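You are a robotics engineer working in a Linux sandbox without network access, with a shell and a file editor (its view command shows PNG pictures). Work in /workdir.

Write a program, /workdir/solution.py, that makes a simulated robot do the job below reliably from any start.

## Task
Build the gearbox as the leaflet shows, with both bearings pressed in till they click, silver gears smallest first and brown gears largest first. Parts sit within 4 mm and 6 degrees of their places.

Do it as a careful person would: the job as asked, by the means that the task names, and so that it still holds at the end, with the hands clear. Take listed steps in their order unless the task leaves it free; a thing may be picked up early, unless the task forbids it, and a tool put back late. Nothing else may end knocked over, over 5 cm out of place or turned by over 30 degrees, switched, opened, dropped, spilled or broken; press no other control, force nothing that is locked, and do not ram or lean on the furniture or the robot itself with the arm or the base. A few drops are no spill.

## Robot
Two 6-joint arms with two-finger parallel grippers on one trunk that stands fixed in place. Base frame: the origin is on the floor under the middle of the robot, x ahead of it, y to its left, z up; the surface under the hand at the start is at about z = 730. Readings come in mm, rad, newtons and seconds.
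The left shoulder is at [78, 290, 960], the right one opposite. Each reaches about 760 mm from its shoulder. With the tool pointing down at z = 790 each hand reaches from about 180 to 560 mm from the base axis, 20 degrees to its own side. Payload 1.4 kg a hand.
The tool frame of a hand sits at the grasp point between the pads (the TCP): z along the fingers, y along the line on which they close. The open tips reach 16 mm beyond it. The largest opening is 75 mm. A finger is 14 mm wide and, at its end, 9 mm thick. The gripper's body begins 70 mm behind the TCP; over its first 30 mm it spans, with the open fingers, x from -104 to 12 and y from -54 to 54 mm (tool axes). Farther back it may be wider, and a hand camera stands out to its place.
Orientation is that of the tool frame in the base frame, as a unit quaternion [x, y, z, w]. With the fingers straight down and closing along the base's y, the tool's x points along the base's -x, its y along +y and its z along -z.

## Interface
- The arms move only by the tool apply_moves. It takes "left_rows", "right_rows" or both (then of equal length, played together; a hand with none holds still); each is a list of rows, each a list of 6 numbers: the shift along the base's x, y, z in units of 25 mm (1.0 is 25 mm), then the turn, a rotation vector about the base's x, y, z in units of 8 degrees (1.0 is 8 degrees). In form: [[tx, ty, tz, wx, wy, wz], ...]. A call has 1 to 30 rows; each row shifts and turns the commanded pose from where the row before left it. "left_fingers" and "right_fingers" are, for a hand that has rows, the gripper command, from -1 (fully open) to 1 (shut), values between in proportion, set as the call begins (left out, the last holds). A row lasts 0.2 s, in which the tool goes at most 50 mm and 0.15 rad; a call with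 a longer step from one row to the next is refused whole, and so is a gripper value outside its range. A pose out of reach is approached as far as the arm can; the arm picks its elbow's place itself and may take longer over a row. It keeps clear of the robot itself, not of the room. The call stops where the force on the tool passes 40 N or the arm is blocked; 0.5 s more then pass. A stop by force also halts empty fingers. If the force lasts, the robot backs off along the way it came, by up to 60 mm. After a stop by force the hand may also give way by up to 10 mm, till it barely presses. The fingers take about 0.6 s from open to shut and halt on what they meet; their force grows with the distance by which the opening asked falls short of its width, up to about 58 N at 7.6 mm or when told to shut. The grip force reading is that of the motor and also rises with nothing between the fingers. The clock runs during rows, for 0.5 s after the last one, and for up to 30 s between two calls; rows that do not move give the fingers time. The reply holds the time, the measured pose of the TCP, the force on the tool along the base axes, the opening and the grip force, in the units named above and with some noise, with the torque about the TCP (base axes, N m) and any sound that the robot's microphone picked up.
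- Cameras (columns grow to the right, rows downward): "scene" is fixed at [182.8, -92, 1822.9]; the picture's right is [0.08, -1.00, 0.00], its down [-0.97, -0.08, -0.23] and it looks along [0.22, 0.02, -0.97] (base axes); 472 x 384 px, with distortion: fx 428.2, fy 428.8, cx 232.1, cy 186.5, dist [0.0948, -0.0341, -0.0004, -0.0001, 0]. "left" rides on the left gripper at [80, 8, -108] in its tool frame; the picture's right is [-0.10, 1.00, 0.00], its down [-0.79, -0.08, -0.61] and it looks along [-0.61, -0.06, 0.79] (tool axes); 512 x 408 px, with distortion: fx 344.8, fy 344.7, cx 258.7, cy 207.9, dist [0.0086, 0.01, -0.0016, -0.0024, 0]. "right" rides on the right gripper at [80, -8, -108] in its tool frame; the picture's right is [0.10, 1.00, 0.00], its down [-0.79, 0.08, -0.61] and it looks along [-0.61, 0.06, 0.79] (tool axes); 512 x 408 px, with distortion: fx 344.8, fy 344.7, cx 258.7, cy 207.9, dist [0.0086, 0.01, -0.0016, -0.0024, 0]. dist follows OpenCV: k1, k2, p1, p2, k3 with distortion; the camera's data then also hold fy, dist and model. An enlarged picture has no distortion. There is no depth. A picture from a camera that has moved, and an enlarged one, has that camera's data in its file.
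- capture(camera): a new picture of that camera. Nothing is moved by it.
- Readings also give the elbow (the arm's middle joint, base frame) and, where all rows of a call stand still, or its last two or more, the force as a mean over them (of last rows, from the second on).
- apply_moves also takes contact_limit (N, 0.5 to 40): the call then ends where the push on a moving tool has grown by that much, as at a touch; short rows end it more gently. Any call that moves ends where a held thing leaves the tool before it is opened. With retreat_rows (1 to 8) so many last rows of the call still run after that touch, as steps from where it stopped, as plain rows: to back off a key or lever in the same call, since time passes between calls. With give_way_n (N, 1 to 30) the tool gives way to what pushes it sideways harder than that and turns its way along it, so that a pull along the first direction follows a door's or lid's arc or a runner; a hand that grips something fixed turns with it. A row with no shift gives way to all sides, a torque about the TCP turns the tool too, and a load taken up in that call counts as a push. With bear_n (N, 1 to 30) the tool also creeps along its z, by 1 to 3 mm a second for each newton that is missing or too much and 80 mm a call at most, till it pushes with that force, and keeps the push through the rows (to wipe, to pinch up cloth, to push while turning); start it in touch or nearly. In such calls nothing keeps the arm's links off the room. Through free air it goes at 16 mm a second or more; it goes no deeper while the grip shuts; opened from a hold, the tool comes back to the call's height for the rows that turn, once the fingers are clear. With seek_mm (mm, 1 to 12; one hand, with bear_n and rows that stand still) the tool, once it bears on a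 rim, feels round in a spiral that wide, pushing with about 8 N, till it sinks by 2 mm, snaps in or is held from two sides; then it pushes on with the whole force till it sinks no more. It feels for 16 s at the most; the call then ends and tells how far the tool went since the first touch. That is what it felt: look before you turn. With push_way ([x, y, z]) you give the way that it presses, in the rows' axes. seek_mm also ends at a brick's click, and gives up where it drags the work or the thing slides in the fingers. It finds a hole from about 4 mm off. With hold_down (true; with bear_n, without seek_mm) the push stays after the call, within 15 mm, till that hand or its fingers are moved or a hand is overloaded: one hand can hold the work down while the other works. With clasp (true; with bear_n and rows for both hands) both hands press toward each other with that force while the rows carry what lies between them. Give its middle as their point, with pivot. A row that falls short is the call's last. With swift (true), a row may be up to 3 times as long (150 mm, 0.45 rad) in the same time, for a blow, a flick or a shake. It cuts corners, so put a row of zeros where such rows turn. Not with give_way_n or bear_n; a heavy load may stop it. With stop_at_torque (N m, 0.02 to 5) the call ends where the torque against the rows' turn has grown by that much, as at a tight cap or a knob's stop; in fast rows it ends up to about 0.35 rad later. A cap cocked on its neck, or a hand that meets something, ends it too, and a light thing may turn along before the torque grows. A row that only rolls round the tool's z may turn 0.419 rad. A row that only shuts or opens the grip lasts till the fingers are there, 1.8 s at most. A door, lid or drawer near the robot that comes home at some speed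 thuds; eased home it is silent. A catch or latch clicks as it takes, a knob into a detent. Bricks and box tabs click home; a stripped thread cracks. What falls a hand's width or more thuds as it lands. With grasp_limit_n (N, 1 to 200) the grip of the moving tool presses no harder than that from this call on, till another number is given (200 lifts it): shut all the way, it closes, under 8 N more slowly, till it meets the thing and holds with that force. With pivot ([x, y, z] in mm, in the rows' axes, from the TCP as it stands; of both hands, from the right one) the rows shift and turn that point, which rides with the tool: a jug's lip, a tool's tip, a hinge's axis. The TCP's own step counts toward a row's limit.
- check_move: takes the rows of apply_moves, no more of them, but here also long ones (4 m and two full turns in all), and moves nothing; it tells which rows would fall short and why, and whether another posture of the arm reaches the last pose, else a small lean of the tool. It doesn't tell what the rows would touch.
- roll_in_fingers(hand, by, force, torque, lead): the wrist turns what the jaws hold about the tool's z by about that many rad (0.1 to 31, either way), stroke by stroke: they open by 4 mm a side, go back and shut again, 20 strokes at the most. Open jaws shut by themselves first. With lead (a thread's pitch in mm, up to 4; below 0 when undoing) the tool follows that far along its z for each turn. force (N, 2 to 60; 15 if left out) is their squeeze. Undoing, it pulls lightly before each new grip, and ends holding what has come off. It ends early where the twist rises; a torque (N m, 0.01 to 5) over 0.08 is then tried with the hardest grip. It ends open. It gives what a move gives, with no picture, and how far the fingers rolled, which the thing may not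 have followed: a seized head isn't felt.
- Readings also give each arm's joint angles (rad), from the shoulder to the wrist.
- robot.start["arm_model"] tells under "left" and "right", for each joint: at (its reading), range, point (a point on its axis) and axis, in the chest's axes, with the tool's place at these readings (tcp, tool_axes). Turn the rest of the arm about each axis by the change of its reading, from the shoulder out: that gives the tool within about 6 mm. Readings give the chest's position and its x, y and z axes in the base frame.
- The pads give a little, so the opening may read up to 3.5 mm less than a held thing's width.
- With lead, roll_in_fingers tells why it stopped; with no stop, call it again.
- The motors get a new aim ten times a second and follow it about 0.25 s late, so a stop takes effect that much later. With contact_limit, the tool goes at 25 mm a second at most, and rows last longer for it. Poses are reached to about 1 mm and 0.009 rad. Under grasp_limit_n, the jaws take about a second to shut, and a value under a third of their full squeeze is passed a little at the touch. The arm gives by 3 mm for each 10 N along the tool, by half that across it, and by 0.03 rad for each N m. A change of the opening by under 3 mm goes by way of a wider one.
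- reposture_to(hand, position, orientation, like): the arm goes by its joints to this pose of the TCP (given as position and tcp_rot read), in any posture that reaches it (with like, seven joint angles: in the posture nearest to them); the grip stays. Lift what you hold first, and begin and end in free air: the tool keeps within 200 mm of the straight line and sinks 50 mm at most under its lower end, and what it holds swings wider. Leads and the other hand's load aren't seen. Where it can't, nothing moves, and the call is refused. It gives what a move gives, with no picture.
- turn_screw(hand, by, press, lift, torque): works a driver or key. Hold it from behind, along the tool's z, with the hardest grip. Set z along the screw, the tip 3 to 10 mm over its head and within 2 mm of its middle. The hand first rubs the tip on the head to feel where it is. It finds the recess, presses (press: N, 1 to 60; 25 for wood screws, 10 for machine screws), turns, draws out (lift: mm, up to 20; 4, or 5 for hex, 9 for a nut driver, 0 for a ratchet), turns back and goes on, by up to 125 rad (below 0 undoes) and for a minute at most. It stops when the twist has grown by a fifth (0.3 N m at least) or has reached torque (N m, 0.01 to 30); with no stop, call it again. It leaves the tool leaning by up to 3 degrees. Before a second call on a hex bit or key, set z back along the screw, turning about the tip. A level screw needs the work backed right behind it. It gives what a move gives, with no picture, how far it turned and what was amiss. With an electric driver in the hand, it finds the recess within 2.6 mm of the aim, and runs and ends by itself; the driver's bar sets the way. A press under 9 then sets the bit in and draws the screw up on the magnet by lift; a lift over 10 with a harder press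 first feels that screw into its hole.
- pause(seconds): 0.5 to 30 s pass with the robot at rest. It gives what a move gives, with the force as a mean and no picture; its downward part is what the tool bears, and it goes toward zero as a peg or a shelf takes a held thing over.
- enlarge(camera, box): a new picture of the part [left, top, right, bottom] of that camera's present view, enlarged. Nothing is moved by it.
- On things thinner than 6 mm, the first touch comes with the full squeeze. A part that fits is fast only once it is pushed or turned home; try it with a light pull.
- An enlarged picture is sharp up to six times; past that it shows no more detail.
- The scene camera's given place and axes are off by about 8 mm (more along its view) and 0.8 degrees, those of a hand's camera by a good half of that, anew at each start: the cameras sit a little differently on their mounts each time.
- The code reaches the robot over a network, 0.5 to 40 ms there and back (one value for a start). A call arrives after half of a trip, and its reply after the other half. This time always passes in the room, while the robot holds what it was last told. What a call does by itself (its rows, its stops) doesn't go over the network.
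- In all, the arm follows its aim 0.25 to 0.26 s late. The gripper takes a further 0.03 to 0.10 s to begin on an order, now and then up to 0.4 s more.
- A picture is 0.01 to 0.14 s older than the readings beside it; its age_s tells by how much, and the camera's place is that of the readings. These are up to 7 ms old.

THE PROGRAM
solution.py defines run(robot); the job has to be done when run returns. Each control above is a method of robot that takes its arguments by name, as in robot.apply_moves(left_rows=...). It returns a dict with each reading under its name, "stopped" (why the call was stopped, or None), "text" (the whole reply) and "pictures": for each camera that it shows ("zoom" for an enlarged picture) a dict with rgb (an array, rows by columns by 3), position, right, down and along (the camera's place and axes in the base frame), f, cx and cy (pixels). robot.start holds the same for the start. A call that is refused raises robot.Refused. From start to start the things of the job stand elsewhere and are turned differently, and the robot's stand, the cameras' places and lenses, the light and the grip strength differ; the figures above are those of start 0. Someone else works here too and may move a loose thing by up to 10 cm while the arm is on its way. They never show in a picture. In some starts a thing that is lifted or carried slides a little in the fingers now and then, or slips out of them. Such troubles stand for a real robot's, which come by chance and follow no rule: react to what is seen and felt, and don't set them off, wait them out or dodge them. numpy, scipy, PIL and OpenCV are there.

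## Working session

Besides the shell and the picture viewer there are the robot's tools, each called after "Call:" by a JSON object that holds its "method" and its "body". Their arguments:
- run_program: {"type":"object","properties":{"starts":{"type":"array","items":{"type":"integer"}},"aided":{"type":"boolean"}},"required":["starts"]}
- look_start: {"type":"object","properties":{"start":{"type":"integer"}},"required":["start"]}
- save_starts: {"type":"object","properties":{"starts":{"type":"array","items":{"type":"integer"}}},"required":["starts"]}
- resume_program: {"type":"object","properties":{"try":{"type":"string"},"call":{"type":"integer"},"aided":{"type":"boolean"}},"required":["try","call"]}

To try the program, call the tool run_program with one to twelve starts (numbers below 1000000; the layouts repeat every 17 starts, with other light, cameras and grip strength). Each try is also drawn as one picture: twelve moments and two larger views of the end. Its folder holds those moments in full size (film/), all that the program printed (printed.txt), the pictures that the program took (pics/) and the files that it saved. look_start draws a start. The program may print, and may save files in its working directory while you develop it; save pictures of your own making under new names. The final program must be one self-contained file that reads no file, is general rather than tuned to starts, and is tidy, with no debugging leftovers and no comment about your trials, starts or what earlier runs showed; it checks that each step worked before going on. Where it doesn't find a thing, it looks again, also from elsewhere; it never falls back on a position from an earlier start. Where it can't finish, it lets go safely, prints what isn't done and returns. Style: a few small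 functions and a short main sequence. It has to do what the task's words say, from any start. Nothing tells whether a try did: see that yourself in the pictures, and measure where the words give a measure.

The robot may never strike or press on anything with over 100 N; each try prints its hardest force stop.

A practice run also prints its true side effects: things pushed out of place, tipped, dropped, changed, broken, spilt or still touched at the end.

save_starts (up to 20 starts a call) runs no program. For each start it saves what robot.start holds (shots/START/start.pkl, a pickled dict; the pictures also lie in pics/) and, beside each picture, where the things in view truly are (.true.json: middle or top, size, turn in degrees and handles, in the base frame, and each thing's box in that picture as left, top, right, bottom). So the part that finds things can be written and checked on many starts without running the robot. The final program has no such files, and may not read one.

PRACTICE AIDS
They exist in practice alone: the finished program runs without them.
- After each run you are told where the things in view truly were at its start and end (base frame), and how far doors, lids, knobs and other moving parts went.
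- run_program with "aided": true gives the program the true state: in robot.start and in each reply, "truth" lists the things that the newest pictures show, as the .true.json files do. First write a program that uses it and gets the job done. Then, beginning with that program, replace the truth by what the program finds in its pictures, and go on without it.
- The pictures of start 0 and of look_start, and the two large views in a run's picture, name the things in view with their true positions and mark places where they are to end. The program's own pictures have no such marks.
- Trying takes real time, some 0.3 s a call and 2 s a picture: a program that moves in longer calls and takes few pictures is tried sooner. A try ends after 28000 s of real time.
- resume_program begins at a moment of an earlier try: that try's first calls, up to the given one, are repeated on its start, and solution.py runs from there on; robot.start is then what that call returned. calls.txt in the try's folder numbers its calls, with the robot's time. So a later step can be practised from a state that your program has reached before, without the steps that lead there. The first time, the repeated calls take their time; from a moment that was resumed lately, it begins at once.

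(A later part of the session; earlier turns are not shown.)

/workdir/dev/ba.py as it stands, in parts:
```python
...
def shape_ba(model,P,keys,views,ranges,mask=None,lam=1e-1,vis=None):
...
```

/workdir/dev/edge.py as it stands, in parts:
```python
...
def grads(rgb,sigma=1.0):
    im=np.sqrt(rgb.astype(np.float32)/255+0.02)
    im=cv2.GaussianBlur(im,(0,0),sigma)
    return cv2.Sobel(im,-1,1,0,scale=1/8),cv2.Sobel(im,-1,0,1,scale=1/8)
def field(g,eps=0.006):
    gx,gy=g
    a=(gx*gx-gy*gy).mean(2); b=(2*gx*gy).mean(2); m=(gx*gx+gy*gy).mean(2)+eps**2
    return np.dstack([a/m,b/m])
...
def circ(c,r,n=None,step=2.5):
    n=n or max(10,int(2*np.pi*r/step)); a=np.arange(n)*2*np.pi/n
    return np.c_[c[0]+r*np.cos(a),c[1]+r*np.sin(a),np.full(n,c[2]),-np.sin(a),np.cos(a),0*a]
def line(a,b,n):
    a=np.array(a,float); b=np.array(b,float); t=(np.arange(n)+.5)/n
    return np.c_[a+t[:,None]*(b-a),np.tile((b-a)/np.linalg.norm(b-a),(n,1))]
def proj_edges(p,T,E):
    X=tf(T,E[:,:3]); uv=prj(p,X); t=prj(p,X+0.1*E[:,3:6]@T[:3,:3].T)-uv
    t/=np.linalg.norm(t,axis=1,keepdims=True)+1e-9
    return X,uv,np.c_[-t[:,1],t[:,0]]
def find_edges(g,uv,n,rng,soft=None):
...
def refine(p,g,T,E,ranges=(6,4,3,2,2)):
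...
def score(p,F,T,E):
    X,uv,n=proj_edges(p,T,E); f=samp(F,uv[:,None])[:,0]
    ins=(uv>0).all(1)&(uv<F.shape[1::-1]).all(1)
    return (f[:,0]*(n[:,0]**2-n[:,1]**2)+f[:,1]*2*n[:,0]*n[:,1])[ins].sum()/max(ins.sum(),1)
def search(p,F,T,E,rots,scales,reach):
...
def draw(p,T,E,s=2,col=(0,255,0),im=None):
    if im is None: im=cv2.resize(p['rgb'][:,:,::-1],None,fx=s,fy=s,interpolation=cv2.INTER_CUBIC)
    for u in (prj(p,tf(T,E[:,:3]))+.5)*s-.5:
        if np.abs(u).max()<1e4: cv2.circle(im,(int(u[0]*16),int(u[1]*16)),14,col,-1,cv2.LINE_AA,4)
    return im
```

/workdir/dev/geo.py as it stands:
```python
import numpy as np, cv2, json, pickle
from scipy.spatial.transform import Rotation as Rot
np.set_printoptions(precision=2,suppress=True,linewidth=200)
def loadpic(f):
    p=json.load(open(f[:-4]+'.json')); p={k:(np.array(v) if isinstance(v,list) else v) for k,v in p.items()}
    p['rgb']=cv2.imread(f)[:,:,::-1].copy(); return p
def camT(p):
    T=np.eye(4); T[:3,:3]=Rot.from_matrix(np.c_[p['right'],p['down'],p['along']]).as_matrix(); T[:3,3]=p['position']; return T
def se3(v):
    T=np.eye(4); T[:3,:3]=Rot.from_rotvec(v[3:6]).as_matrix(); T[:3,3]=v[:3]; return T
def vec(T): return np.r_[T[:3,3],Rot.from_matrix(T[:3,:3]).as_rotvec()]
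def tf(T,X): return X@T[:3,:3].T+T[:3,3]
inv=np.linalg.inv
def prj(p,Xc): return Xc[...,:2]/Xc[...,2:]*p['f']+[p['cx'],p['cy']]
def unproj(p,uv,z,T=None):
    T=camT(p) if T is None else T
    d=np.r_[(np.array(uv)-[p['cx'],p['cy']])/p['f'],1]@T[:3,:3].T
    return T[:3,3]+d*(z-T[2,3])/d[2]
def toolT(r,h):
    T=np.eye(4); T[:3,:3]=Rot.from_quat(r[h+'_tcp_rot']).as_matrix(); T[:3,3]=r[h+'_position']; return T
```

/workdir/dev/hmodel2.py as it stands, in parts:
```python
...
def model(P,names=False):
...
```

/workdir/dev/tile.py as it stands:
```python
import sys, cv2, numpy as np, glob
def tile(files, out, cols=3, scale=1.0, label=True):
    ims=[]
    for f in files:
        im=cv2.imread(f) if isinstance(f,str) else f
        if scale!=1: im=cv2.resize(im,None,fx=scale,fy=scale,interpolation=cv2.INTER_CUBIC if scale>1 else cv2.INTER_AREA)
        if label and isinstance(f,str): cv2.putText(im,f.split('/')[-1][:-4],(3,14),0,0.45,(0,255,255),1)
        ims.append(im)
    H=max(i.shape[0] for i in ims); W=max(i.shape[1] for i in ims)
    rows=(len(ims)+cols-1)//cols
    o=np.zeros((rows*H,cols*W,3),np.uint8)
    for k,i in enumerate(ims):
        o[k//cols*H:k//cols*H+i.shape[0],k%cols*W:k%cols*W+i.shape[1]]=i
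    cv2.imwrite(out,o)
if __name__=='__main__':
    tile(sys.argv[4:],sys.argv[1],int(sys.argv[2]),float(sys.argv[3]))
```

View /workdir/dev/t.png

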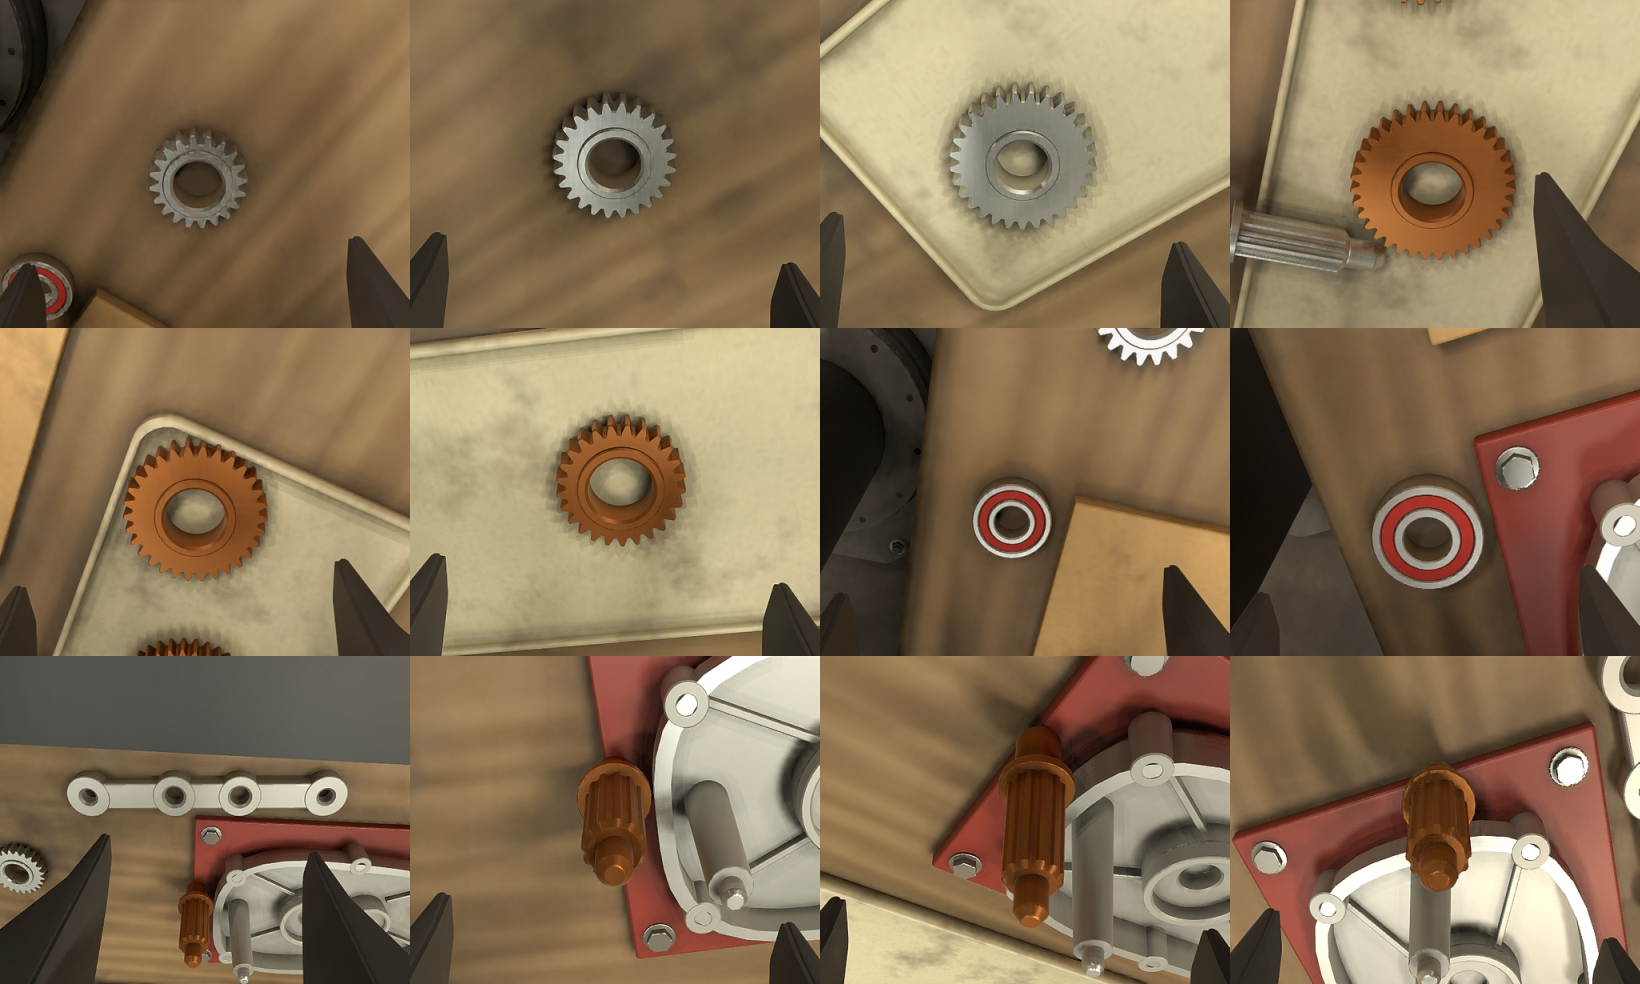

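```bash
cd /workdir/dev; cat > g1.py <<'E'
from edge import *
from tile import tile
import sys
out=[]
res={}
for run in ('008_start5','008_start6'):
    L=pickle.load(open(f'../runs/{run}/log.pkl','rb'))['log']
    for i,e in enumerate(L):
        if not(isinstance(e['tag'],str) and e['tag'].endswith(' gear')): continue
        t=e.get('t') or L[i+1]['t']
        if t.get('tilt'): continue
        p=e['zooms'][-1]; c=np.array(t['centre']); r=t['size'][0]/2
        k=6; n=540; z=c[2]+6.5
        g=(np.arange(n)-n/2)/k; X=np.dstack([*np.meshgrid(c[0]+g,c[1]+g),np.full((n,n),z)])
        uv=prj(p,tf(inv(camT(p)),X)).astype(np.float32)
        im=cv2.remap(p['rgb'],uv,None,cv2.INTER_CUBIC)
        F=field(grads(im,1.2))
        best=[]
        for rh in np.arange(10.5,15.5,.25):
            E=np.vstack([circ([0,0,0],rh,200),circ([0,0,0],rh-2.2,200)]); tm=np.zeros((201,201,2),np.float32)
            ij=np.round(E[:,:2]*k+100).astype(int); nx,ny=-E[:,4],E[:,3]
            np.add.at(tm,(ij[:,1],ij[:,0]),np.c_[nx*nx-ny*ny,2*nx*ny])
            m=cv2.matchTemplate(cv2.GaussianBlur(F,(0,0),1.5),tm,cv2.TM_CCORR); _,v,_,l=cv2.minMaxLoc(m); best.append((v/400,rh,l))
        v,rh,l=max(best); cen=np.array(l)+100.
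        a=np.arange(720)*np.pi/360; rr=np.arange(5,32,1/8)
        P=(cen+k*rr[:,None,None]*np.c_[np.cos(a),np.sin(a)]).astype(np.float32)
        pol=cv2.remap(im,P,None,cv2.INTER_LINEAR)
        band=pol[(rr>r-2)&(rr<r+2)].astype(float).mean(2); S=(abs(np.fft.rfft(band,axis=1))**2).sum(0); S[:14]=0
        print(run,i,t['name'],'v %.2f rh %.2f'%(v,rh),'teeth',np.argsort(-S)[:3])
        if run.endswith('5') and 't' not in e or run.endswith('5') and i%3==2: out.append(pol[:,:,::-1].copy())
tile(out[:6],'t.png',2,1.0)
E
python3 g1.py
```

```text
008_start5 8 small silver gear v 0.64 rh 11.50 teeth [19 20 21]
008_start5 9 small silver gear v 0.65 rh 11.75 teeth [19 21 22]
008_start5 10 small silver gear v 0.63 rh 11.75 teeth [19 21 20]
008_start5 11 medium silver gear v 0.72 rh 11.75 teeth [24 25 23]
008_start5 12 medium silver gear v 0.64 rh 11.00 teeth [24 25 23]
008_start5 13 medium silver gear v 0.82 rh 12.00 teeth [24 25 23]
008_start5 14 large silver gear v 0.64 rh 11.75 teeth [29 30 28]
008_start5 15 large silver gear v 0.53 rh 12.00 teeth [26 25 31]
008_start5 16 large silver gear v 0.76 rh 12.00 teeth [30 29 28]
008_start5 20 large brown gear v 0.80 rh 13.75 teeth [34 33 32]
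008_start5 21 large brown gear v 0.51 rh 13.75 teeth [32 35 34]
008_start5 22 large brown gear v 0.59 rh 13.75 teeth [33 32 35]
008_start5 23 medium brown gear v 0.74 rh 13.50 teeth [31 30 28]
008_start5 24 medium brown gear v 0.46 rh 13.50 teeth [28 31 29]
008_start5 25 medium brown gear v 0.60 rh 13.50 teeth [31 28 29]
008_start5 26 small brown gear v 0.68 rh 14.00 teeth [24 26 23]
008_start5 27 small brown gear v 0.56 rh 13.25 teeth [23 24 26]
008_start5 28 small brown gear v 0.58 rh 14.00 teeth [23 24 26]
008_start6 8 small silver gear v 0.13 rh 11.00 teeth [14 16 19]
008_start6 9 small silver gear v 0.32 rh 11.25 teeth [15 18 14]
008_start6 10 small silver gear v 0.12 rh 14.25 teeth [14 15 17]
008_start6 14 large silver gear v 0.73 rh 12.25 teeth [28 30 29]
008_start6 15 large silver gear v 0.51 rh 12.75 teeth [25 26 29]
008_start6 16 large silver gear v 0.69 rh 12.25 teeth [30 28 31]
008_start6 20 large brown gear v 0.64 rh 13.75 teeth [35 34 32]
008_start6 21 large brown gear v 0.56 rh 14.50 teeth [30 28 32]
008_start6 22 large brown gear v 0.74 rh 13.75 teeth [34 35 36]
008_start6 23 medium brown gear v 0.63 rh 14.00 teeth [30 31 29]
008_start6 24 medium brown gear v 0.56 rh 13.50 teeth [28 31 30]
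008_start6 25 medium brown gear v 0.62 rh 14.25 teeth [31 30 32]
008_start6 26 small brown gear v 0.62 rh 13.75 teeth [26 27 24]
008_start6 27 small brown gear v 0.51 rh 14.25 teeth [21 24 23]
008_start6 28 small brown gear v 0.70 rh 13.75 teeth [25 26 23]
```

View /workdir/dev/t.png

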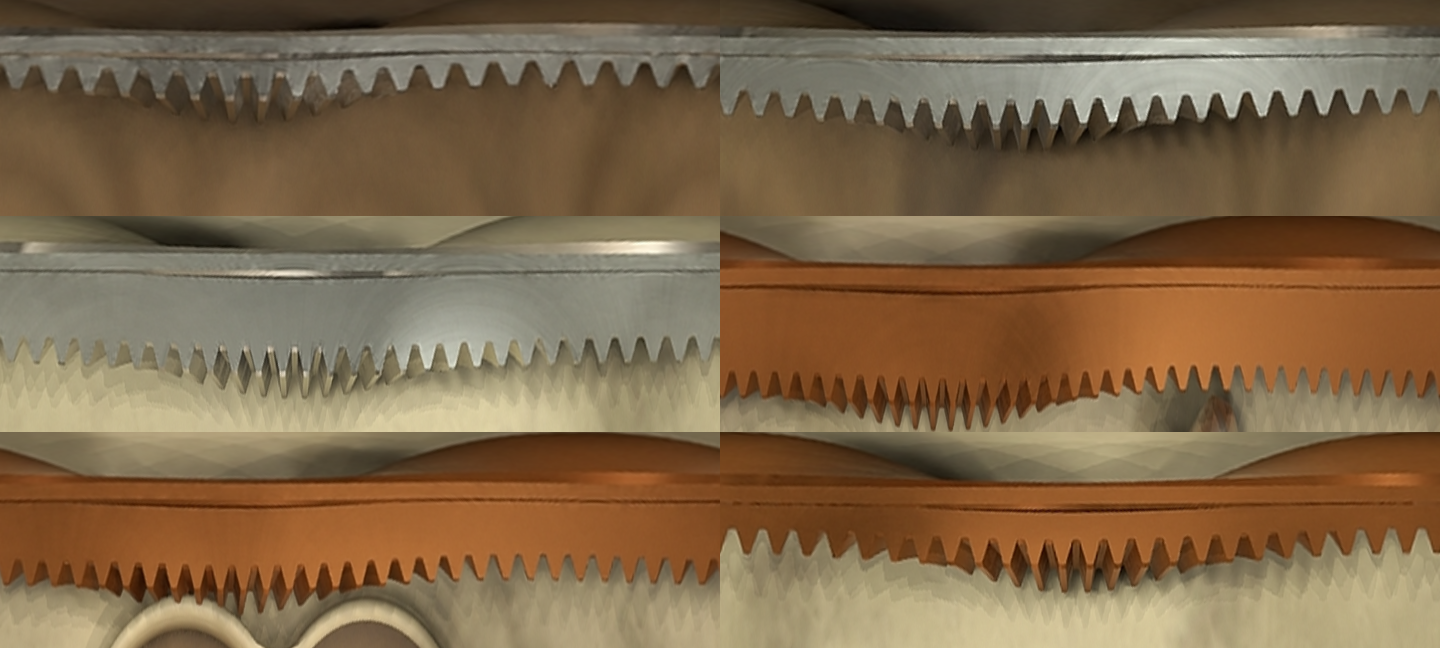

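```bash
cd /workdir/dev; cat > g2.py <<'E'
from edge import *
from ba import *
from tile import tile
def gear(P):
    N=P['N']; a=np.arange(N)*2*np.pi/N; L=[]
    def rot(e):
        c,s=np.cos(a)[:,None],np.sin(a)[:,None]; o=np.tile(e,(N,1,1))
        for k in(0,3): o[...,k],o[...,k+1]=c*e[:,k]-s*e[:,k+1],s*e[:,k]+c*e[:,k+1]
        return o.reshape(-1,6)
    z=P['z']
    for s in(1,-1): L.append(rot(line([P['r0'],s*P['w0'],z],[P['r1'],s*P['w1'],z],4)[1:3]))
    L.append(rot(line([P['r1'],-.1,z],[P['r1'],.1,z],1)))
    e=circ([0,0,z],P['r0'],2*N)[1::2]; L.append(e)
    L+=[circ([0,0,P['hz']],P['hub'],50),circ([0,0,P['hz']],P['ch'],40),circ([0,0,P['bz']],P['bore'],40)]
    return np.vstack(L)
G={'small silver gear':(19,15.8),'medium silver gear':(24,19.5),'large silver gear':(29,23.5),'large brown gear':(35,27.5),'medium brown gear':(30,24),'small brown gear':(25,20)}
Ls={r:pickle.load(open(f'../runs/{r}/log.pkl','rb'))['log'] for r in('008_start5','008_start6')}
ims=[];RES={}
for name,(N0,r1) in G.items():
  bestN=[]
  for N in (N0-1,N0,N0+1):
    hub=11.6 if 'silver' in name else 13.7
    P=dict(N=N,r1=r1,r0=r1-3,w0=1.6,w1=.5,z=-.5,hz=0,hub=hub,ch=hub-2.4,bore=hub-3.4,bz=-1); views=[]
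    for run,L in Ls.items():
      for i,e in enumerate(L):
        if e['tag']!=name: continue
        t=e.get('t') or L[i+1]['t']
        if t.get('tilt'): continue
        p=e['zooms'][-1]; g=grads(p['rgb']); F=field(g); T=inv(camT(p))@se3(np.r_[np.add(t['centre'],[0,0,6.5]),0,0,0])
        E=gear(P); Ec=np.vstack([E[-130:],circ([0,0,0],r1-.5,40)]); best=[]
        for v,T1 in search(p,F,T,Ec,[0],[.92,.96,1,1.04,1.08],150)[:2]:
          T1=refine(p,g,T1,E[-130:-40],(5,3,2))
          for ph in np.arange(6)/6*2*np.pi/N:
            T2=refine(p,g,T1@se3([0,0,0,0,0,ph]),E,(5,4,4,3,3,2)); best.append((score(p,F,T2,E),T2))
        s,T=max(best,key=lambda b:b[0]); views.append(dict(T=T,pics=[(p,g,1)],s=s,F=F,t=t,e=e))
    bestN.append((np.sort([v['s'] for v in views])[-3:].mean(),N,P,views))
  print(name,[(round(b[0],2),b[1]) for b in bestN]); _,N,P,views=max(bestN,key=lambda b:b[0])
  print(np.array([v['s'] for v in views])); views=[v for v in views if v['s']>.5]
  import io,contextlib
  with contextlib.redirect_stdout(io.StringIO()): shape_ba(gear,P,['r0','w0','w1','z','hub','ch','bore','bz'],views,(4,3,3,3,2,2,2,2))
  print({k:round(float(v),2) for k,v in P.items()}); E=gear(P)
  print(np.array([score(v['pics'][0][0],v['F'],v['T'],E) for v in views]))
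  for v in views:
    p=v['pics'][0][0]; W=camT(p)@v['T']; print('   ',W[:3,3]-v['t']['centre']-[0,0,6.5],W[:2,2]*57.3,end='')
  print()
  v=views[0]; p=v['pics'][0][0]; im=draw(p,v['T'],E,3); u=(prj(p,v['T'][:3,3])*3).astype(int); ims.append(im[max(u[1]-300,0):u[1]+300,max(u[0]-300,0):u[0]+300])
  RES[name]=(P,views)
tile(ims,'t.png',3,.85); pickle.dump({k:(v[0],[(w['T'],w['t'],w['e']) for w in v[1]]) for k,v in RES.items()},open('G.pkl','wb'))
E
time python3 g2.py
```

```text
small silver gear [(np.float64(0.58), 18), (np.float64(0.67), 19), (np.float64(0.8), 20)]
[0.81 0.8  0.79 0.47 0.2  0.09]
{'N': 20.0, 'r1': 15.8, 'r0': 12.98, 'w0': 1.56, 'w1': 0.62, 'z': -1.51, 'hz': 0.0, 'hub': 11.66, 'ch': 9.0, 'bore': 8.19, 'bz': -1.2}
[0.81 0.83 0.83]
    [-0.54 -3.46  5.78] [-1.68 -0.38]    [-1.6 -1.9  8.1] [-2.    0.69]    [-2.93 -2.74  9.61] [-1.76  0.59]
medium silver gear [(np.float64(0.6), 23), (np.float64(0.82), 24), (np.float64(0.62), 25)]
[0.85 0.73 0.88]
{'N': 24.0, 'r1': 19.5, 'r0': 16.53, 'w0': 1.65, 'w1': 0.62, 'z': -1.4, 'hz': 0.0, 'hub': 11.4, 'ch': 9.4, 'bore': 8.48, 'bz': -0.99}
[0.92 0.84 0.96]
    [-3.84  2.13  4.88] [0.29 0.32]    [-6.29  2.29  6.78] [0.03 0.41]    [-1.97 -1.58  6.15] [0.1 0.2]
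large silver gear [(np.float64(0.5), 28), (np.float64(0.78), 29), (np.float64(0.55), 30)]
[0.69 0.61 0.81 0.86 0.44 0.69]
{'N': 29.0, 'r1': 23.5, 'r0': 20.52, 'w0': 1.68, 'w1': 0.64, 'z': -1.34, 'hz': 0.0, 'hub': 11.47, 'ch': 9.46, 'bore': 8.56, 'bz': -0.97}
[0.77 0.69 0.87 0.92 0.79]
    [-3.08  0.93  2.46] [0.02 0.32]    [-3.87  2.2   4.63] [-0.15  0.45]    [-2.79  0.41  3.45] [0.05 0.33]    [-0.93 -2.18  9.35] [0.16 1.69]    [-2.37 -1.63  9.23] [-0.7   1.01]
large brown gear [(np.float64(0.82), 34), (np.float64(0.56), 35), (np.float64(0.55), 36)]
[0.8  0.66 0.74 0.83 0.71 0.85]
{'N': 34.0, 'r1': 27.5, 'r0': 24.57, 'w0': 1.7, 'w1': 0.61, 'z': -1.25, 'hz': 0.0, 'hub': 13.45, 'ch': 11.43, 'bore': 10.44, 'bz': -0.74}
[0.84 0.72 0.78 0.87 0.8  0.89]
    [ 1.51 -7.14 -0.19] [-2.48  0.62]    [ 5.78 -8.11  6.11] [-1.78  1.64]    [ 6.72 -7.82  0.23] [-1.21  1.39]    [ 4.01 11.63  0.54] [-3.35 -3.41]    [ 0.74 15.04 12.72] [-2.56 -5.05]    [-2.82 12.35 -1.55] [-2.79 -3.16]
medium brown gear [(np.float64(0.57), 29), (np.float64(0.78), 30), (np.float64(0.57), 31)]
[0.8  0.6  0.75 0.77 0.65 0.78]
{'N': 30.0, 'r1': 24.0, 'r0': 21.06, 'w0': 1.64, 'w1': 0.56, 'z': -1.35, 'hz': 0.0, 'hub': 13.87, 'ch': 11.22, 'bore': 10.27, 'bz': -0.84}
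[0.85 0.71 0.79 0.82 0.75 0.82]
    [-0.35 -7.53  0.96] [-1.97  0.46]    [ 2.43 -4.6   7.25] [-1.87  1.23]    [ 3.05 -6.29  3.02] [-1.52  1.13]    [-1.23  1.5  10.13] [-0.24  0.41]    [-7.14  3.76 11.14] [-0.77  0.59]    [-0.91  1.9  10.93] [-0.29 -0.33]
small brown gear [(np.float64(0.59), 24), (np.float64(0.79), 25), (np.float64(0.57), 26)]
[0.78 0.59 0.72 0.75 0.63 0.85]
{'N': 25.0, 'r1': 20.0, 'r0': 17.15, 'w0': 1.61, 'w1': 0.61, 'z': -1.42, 'hz': 0.0, 'hub': 13.79, 'ch': 11.18, 'bore': 10.23, 'bz': -0.92}
[0.83 0.74 0.77 0.79 0.73 0.86]
    [-7.22  1.88  9.11] [ 0.26 -0.16]    [-7.43 -0.27  9.56] [-0.33 -0.11]    [-2.02 -1.09 10.5 ] [-0.23 -0.11]    [2.35 2.03 5.5 ] [-3.71 -1.86]    [ 1.07  3.75 13.19] [-3.89 -3.6 ]    [1.45 3.84 3.08] [-3.94 -1.82]
real	0m34.479s
user	0m32.838s
sys	0m1.889s
```

View /workdir/dev/t.png

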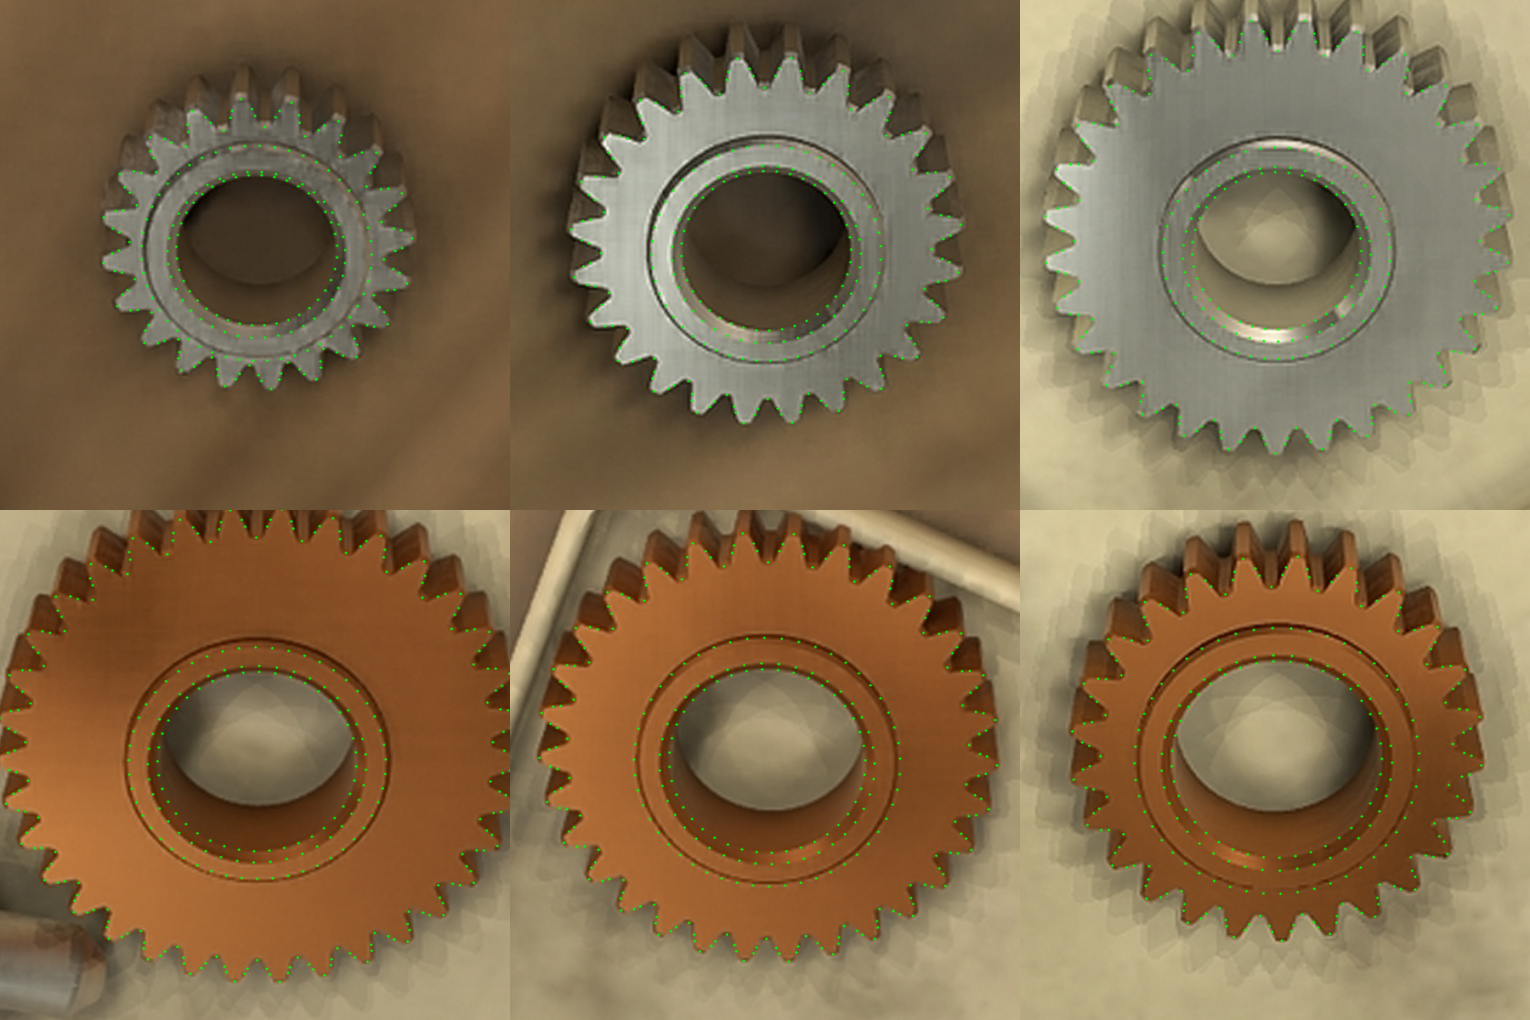

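```bash
cd /workdir/dev; python3 - <<'E'
from edge import *
from tile import tile
Ls={r:pickle.load(open(f'../runs/{r}/log.pkl','rb'))['log'] for r in('008_start5','008_start6')}
ims=[]
for run,i in(('008_start5',5),('008_start5',6),('008_start5',7),('008_start6',5),('008_start6',6),('008_start6',7),('008_start6',17),('008_start6',18),('008_start6',19),('008_start6',33),('008_start6',36),('008_start6',30)):
    e=Ls[run][i]; ims.append(e['zooms'][-1]['rgb'][:,:,::-1].copy())
tile(ims,'t.png',4,.8)
E
```

```text
(no output)
```

View /workdir/dev/t.png

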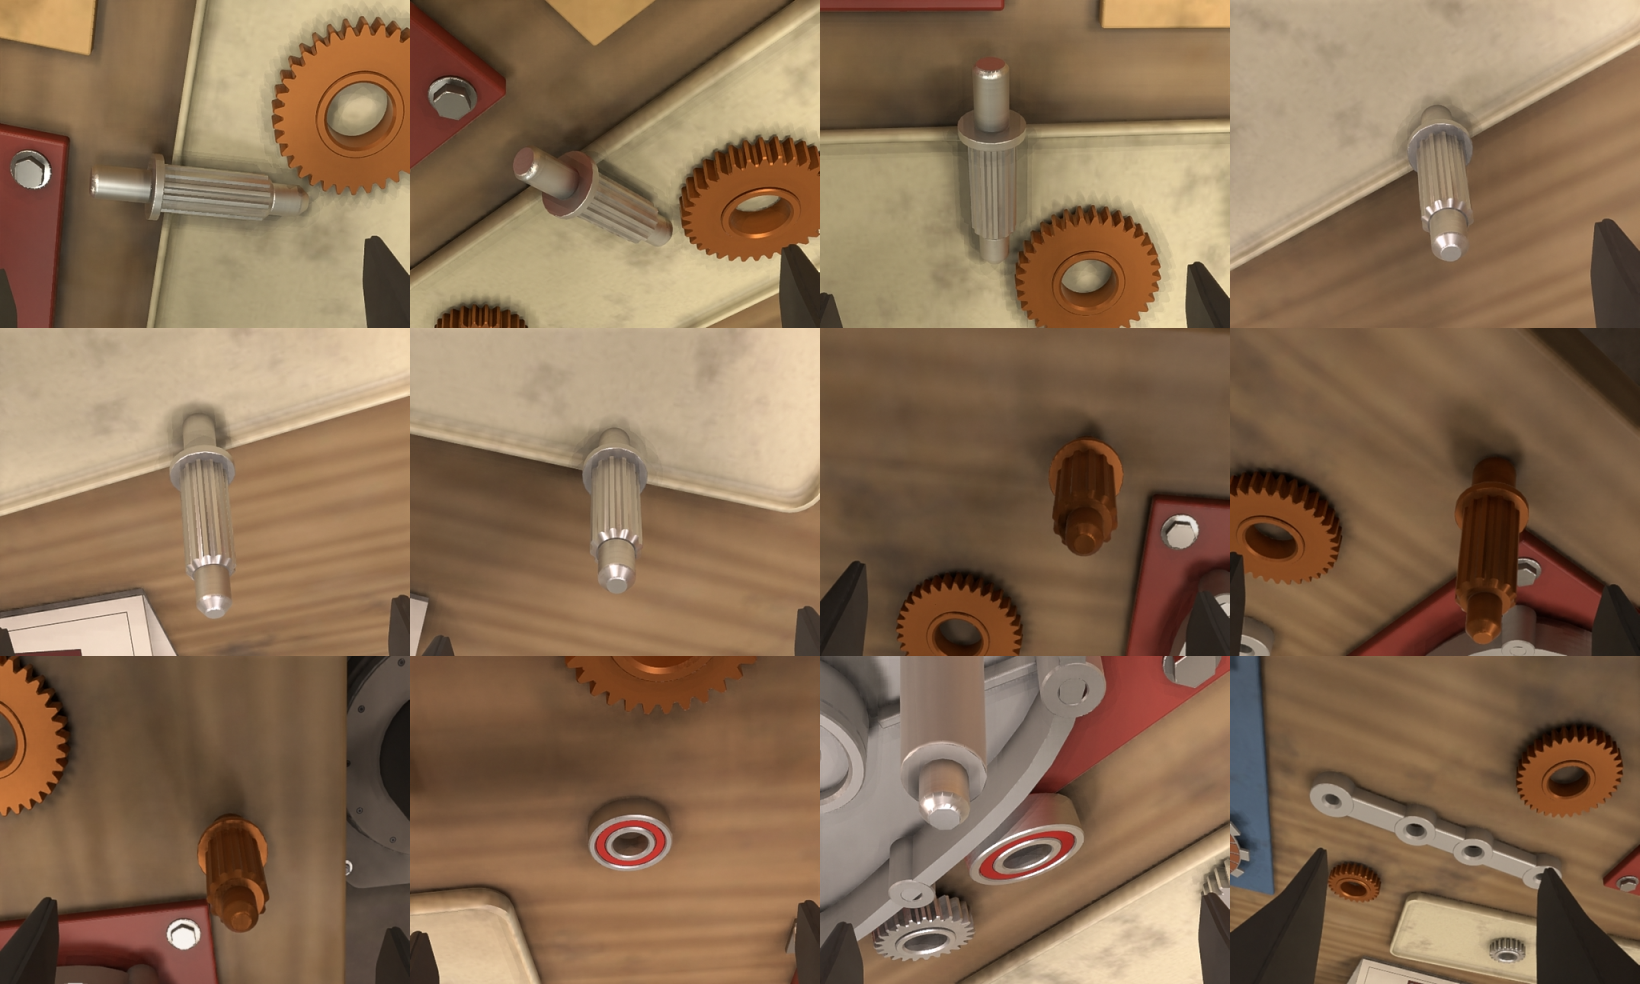

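```bash
cd /workdir/dev; python3 - <<'E'
from edge import *
from tile import tile
Ls={r:pickle.load(open(f'../runs/{r}/log.pkl','rb'))['log'] for r in('008_start5','008_start6')}
ims=[]
for run,i,box in(('008_start5',5,(90,160,410,310)),('008_start6',6,(170,80,330,380)),('008_start5',18,(190,70,350,370))):
    im=Ls[run][i]['zooms'][-1]['rgb'][box[1]:box[3],box[0]:box[2],::-1]
    if im.shape[0]>im.shape[1]: im=np.rot90(im)
    ims.append(cv2.resize((255*(im/255.)**.7).astype(np.uint8),None,fx=2.6,fy=2.6,interpolation=cv2.INTER_CUBIC))
for run,i,box in(('008_start5',29,(70,125,450,225)),):
    im=Ls[run][i]['zooms'][-1]['rgb'][box[1]:box[3],box[0]:box[2],::-1]
    ims.append(cv2.resize(im,None,fx=2.2,fy=2.2,interpolation=cv2.INTER_CUBIC))
tile(ims,'t.png',2,1)
E
```

```text
(no output)
```

View /workdir/dev/t.png

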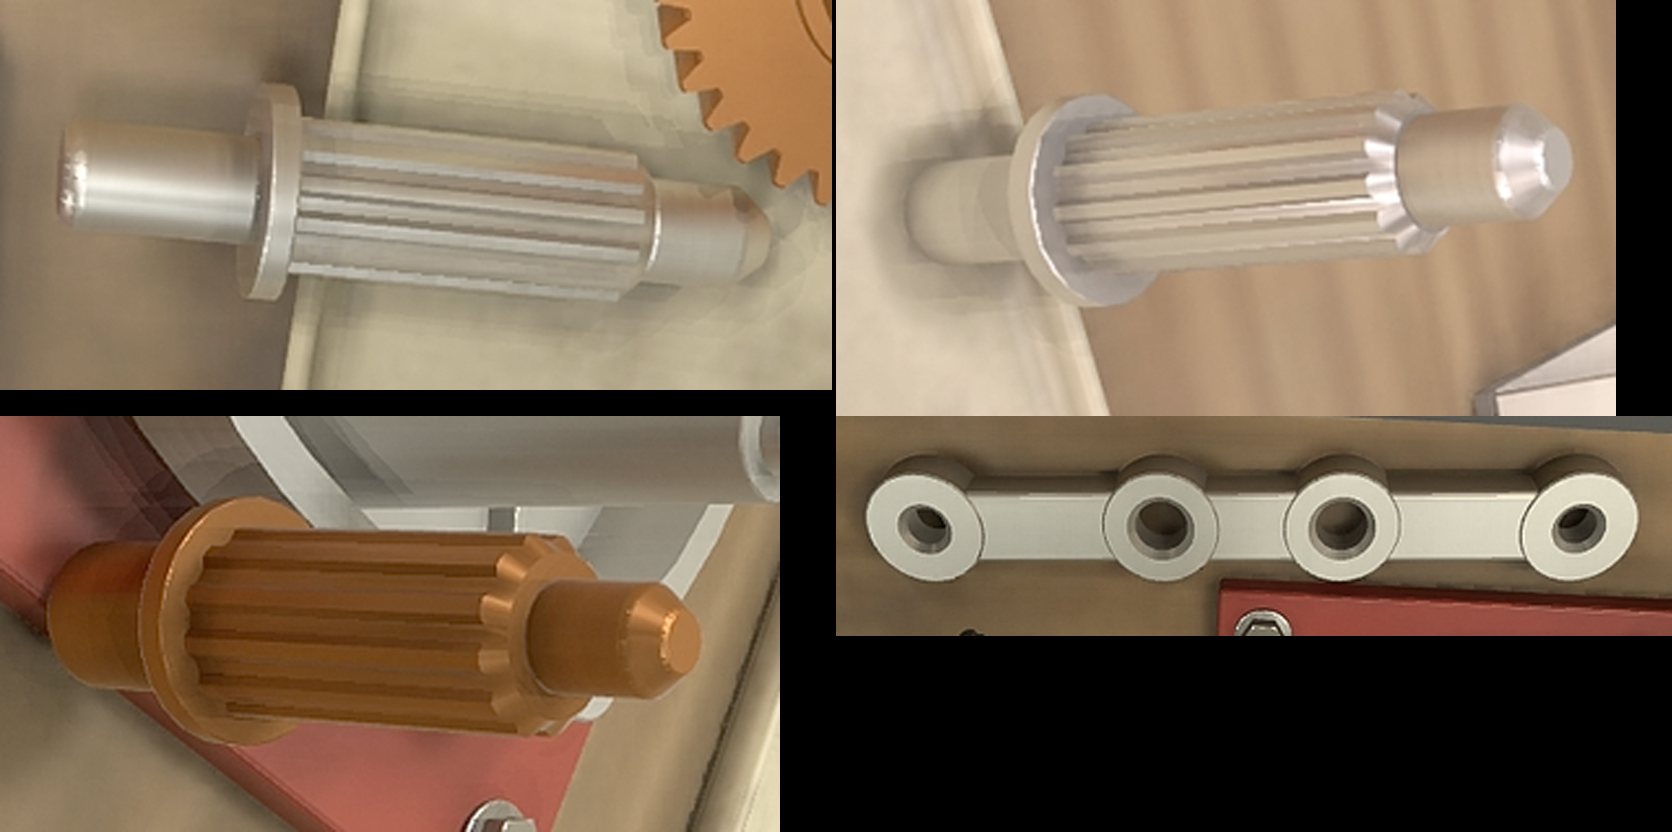

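```bash
cd /workdir/dev; cat > g3.py <<'E'
from edge import *
from tile import tile
from scipy.optimize import minimize
def prof(P): return np.array([(0,P['j']-P['c']),(P['c'],P['j']),(P['z1'],P['j']),(P['z1']+.01,P['col']),(P['z2'],P['col']),(P['z2']+.01,P['s']),(P['z3'],P['s']),(P['z4'],P['s2']),(P['z4']+.01,P['p']),(P['z5'],P['p']),(78,P['t'])])
def shaft(P,eye):
    pr=prof(P); L=[circ([0,0,z],r,36) for z,r in pr]
    az=np.arctan2(eye[1],eye[0]); d=np.hypot(*eye[:2])
    for (z0,r),(z1,_),n in((pr[1],pr[2],10),(pr[3],pr[4],2),(pr[5],pr[6],24),(pr[8],pr[9],6)):
        for s in(1,-1):
            a=az+s*np.arccos(min(r/d,1)); L.append(line([r*np.cos(a),r*np.sin(a),z0],[r*np.cos(a),r*np.sin(a),z1],n))
    E=np.vstack(L); u=eye-E[:,:3]; u/=np.linalg.norm(u,axis=1,keepdims=True)
    X=E[:,None,:3]+u[:,None]*np.r_[.5,1:12,12:60:2][:,None]
    vis=~(np.hypot(X[...,0],X[...,1])<np.interp(X[...,2],*pr.T,0,0)-.15).any(1)
    return E,vis
def fit(p,g,T,P,ranges):
    for rg in ranges:
        E,vis=shaft(P,inv(T)[:3,3]); T=refine(p,g,T,E[vis],(rg,))
    return T
def ba(model,P,keys,views,ranges):
    for rg in ranges:
        K=len(keys); S=np.eye(K)*30.; b=np.zeros(K); st=[]
        for v in views:
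            T=v['T']; eye=inv(T)[:3,3]; E,vis=model(P,eye); dE=[]
            for k in keys:
                Q=dict(P); Q[k]+=0.01; dE.append((model(Q,eye)[0][:,:3]-E[:,:3])/0.01)
            dE=np.stack(dE,-1); p,g=v['p'],v['g']; X,uv,n=proj_edges(p,T,E); d,w=find_edges(g,uv,n,rg); z=X[:,2]; c=X.mean(0)
            a=p['f']*np.c_[n[:,0]/z,n[:,1]/z,-(n*X[:,:2]).sum(1)/z**2]; w=w*vis/(1+(d/(rg*.35))**2)
            J=np.c_[a,np.cross(X-c,a)]; Kk=np.einsum('ni,nik->nk',a@T[:3,:3],dE)
            A=J.T@(J*w[:,None])+np.diag([1e-2]*3+[10]*3); B=J.T@(Kk*w[:,None]); Ai=np.linalg.inv(A); ja=J.T@(w*d)
            S+=Kk.T@(Kk*w[:,None])-B.T@Ai@B; b+=Kk.T@(w*d)-B.T@Ai@ja; st.append((Ai,B,ja,c))
        dp=np.linalg.solve(S,b)
        for k,x in zip(keys,dp): P[k]+=x
        for v,(Ai,B,ja,c) in zip(views,st):
            x=Ai@(ja-B@dp); D=se3(x); D[:3,3]+=c-D[:3,:3]@c; v['T']=D@v['T']
if __name__=='__main__':
  Ls={r:pickle.load(open(f'../runs/{r}/log.pkl','rb'))['log'] for r in('008_start5','008_start6')}
  ims=[]
  for name,P in(('silver gear shaft',dict(j=5.8,c=1,z1=19,z2=22,col=11.5,s=8.5,z3=62,z4=64,s2=6.5,p=5.5,z5=74.5,t=2.8)),('brown gear shaft',dict(j=8.3,c=1,z1=19,z2=22,col=13.5,s=10.5,z3=62,z4=64,s2=8.5,p=5.5,z5=74.5,t=2.8))):
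    views=[]
    for run,L in Ls.items():
      for i,e in enumerate(L):
        if e['tag']!=name: continue
        t=e.get('t') or L[i+1]['t']; p=e['zooms'][-1]; g=grads(p['rgb']); F=field(g,.004); best=[]
        for Rm in([Rot.from_euler('yz',[101,y],degrees=True) for y in range(0,360,10)] if t.get('tilt') else [Rot.identity()]):
            T=inv(camT(p))@se3(np.r_[t['centre'],Rm.as_rotvec()])@se3([0,0,-39,0,0,0]); E,vis=shaft(P,inv(T)[:3,3])
            best+=search(p,F,T,E[vis],[0] if t.get('tilt') else [-4,0,4],[1] if t.get('tilt') else [.95,1,1.05],120)[:2]
        best.sort(key=lambda b:-b[0]); c=[]
        for v,T in best[:4]:
            T=fit(p,g,T,P,(8,6,5,4,3,3,2)); E,vis=shaft(P,inv(T)[:3,3]); c.append((score(p,F,T,E[vis]),T))
        s,T=max(c,key=lambda b:b[0]); views.append(dict(T=T,p=p,g=g,F=F,t=t,s=s))
    print(np.array([v['s'] for v in views]))
    ba(shaft,P,list(P),views,(5,5,4,4,4,3,3,3,3,2,2,2)); print({k:round(float(v),2) for k,v in P.items()})
    for v in views:
        E,vis=shaft(P,inv(v['T'])[:3,3]); p=v['p']; W=camT(p)@v['T']@se3([0,0,39,0,0,0]); print('%.2f'%score(p,v['F'],v['T'],E[vis]),W[:3,3]-v['t']['centre'],W[:3,2]*57.3)
        im=draw(p,v['T'],E[vis],2); u=(prj(p,tf(v['T'],np.array([0,0,39.])))*2).astype(int); ims.append(im[max(u[1]-290,0):u[1]+290,max(u[0]-200,0):u[0]+200])
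  tile([ims[k] for k in(0,2,3,4,6,7,8,10)],'t.png',4,1)
E
time python3 g3.py
```

```text
[0.36 0.43 0.39 0.6  0.54 0.55]
{'j': 5.52, 'c': 1.19, 'z1': 19.55, 'z2': 22.87, 'col': 11.38, 's': 8.29, 'z3': 61.24, 'z4': 63.06, 's2': 6.3, 'p': 5.7, 'z5': 74.73, 't': 3.06}
0.44 [  2.15 -10.5   -4.03] [56.85  0.81 -7.11]
0.53 [  5.71 -11.78   7.06] [56.46 -0.05 -9.78]
0.39 [ 11.33 -13.6  -19.85] [57.17 -2.24 -3.23]
0.69 [ 6.17 -0.48 -0.68] [ 0.7   0.56 57.29]
0.64 [ 5.9  -1.66  3.81] [-0.44  1.09 57.29]
0.64 [3.9  1.78 1.79] [-0.41  0.31 57.3 ]
[0.68 0.68 0.65 0.72 0.64 0.71]
{'j': 8.18, 'c': 0.01, 'z1': 19.18, 'z2': 22.34, 'col': 13.15, 's': 10.02, 'z3': 60.95, 'z4': 63.21, 's2': 8.23, 'p': 5.46, 'z5': 74.44, 't': 3.0}
0.73 [-1.7  -0.08  2.86] [-0.55  0.03 57.3 ]
0.73 [-0.06  3.81  0.74] [-0.39 -0.33 57.3 ]
0.70 [-0.78  1.31  2.26] [-0.17 -1.01 57.29]
0.76 [ 1.58 19.91 -0.42] [-2.6  -4.22 57.09]
0.73 [ 2.75 25.33 10.32] [-2.17 -6.13 56.93]
0.76 [-6.41 20.6  -0.02] [-1.89 -5.02 57.05]
real	0m11.466s
user	0m11.491s
sys	0m0.173s
```

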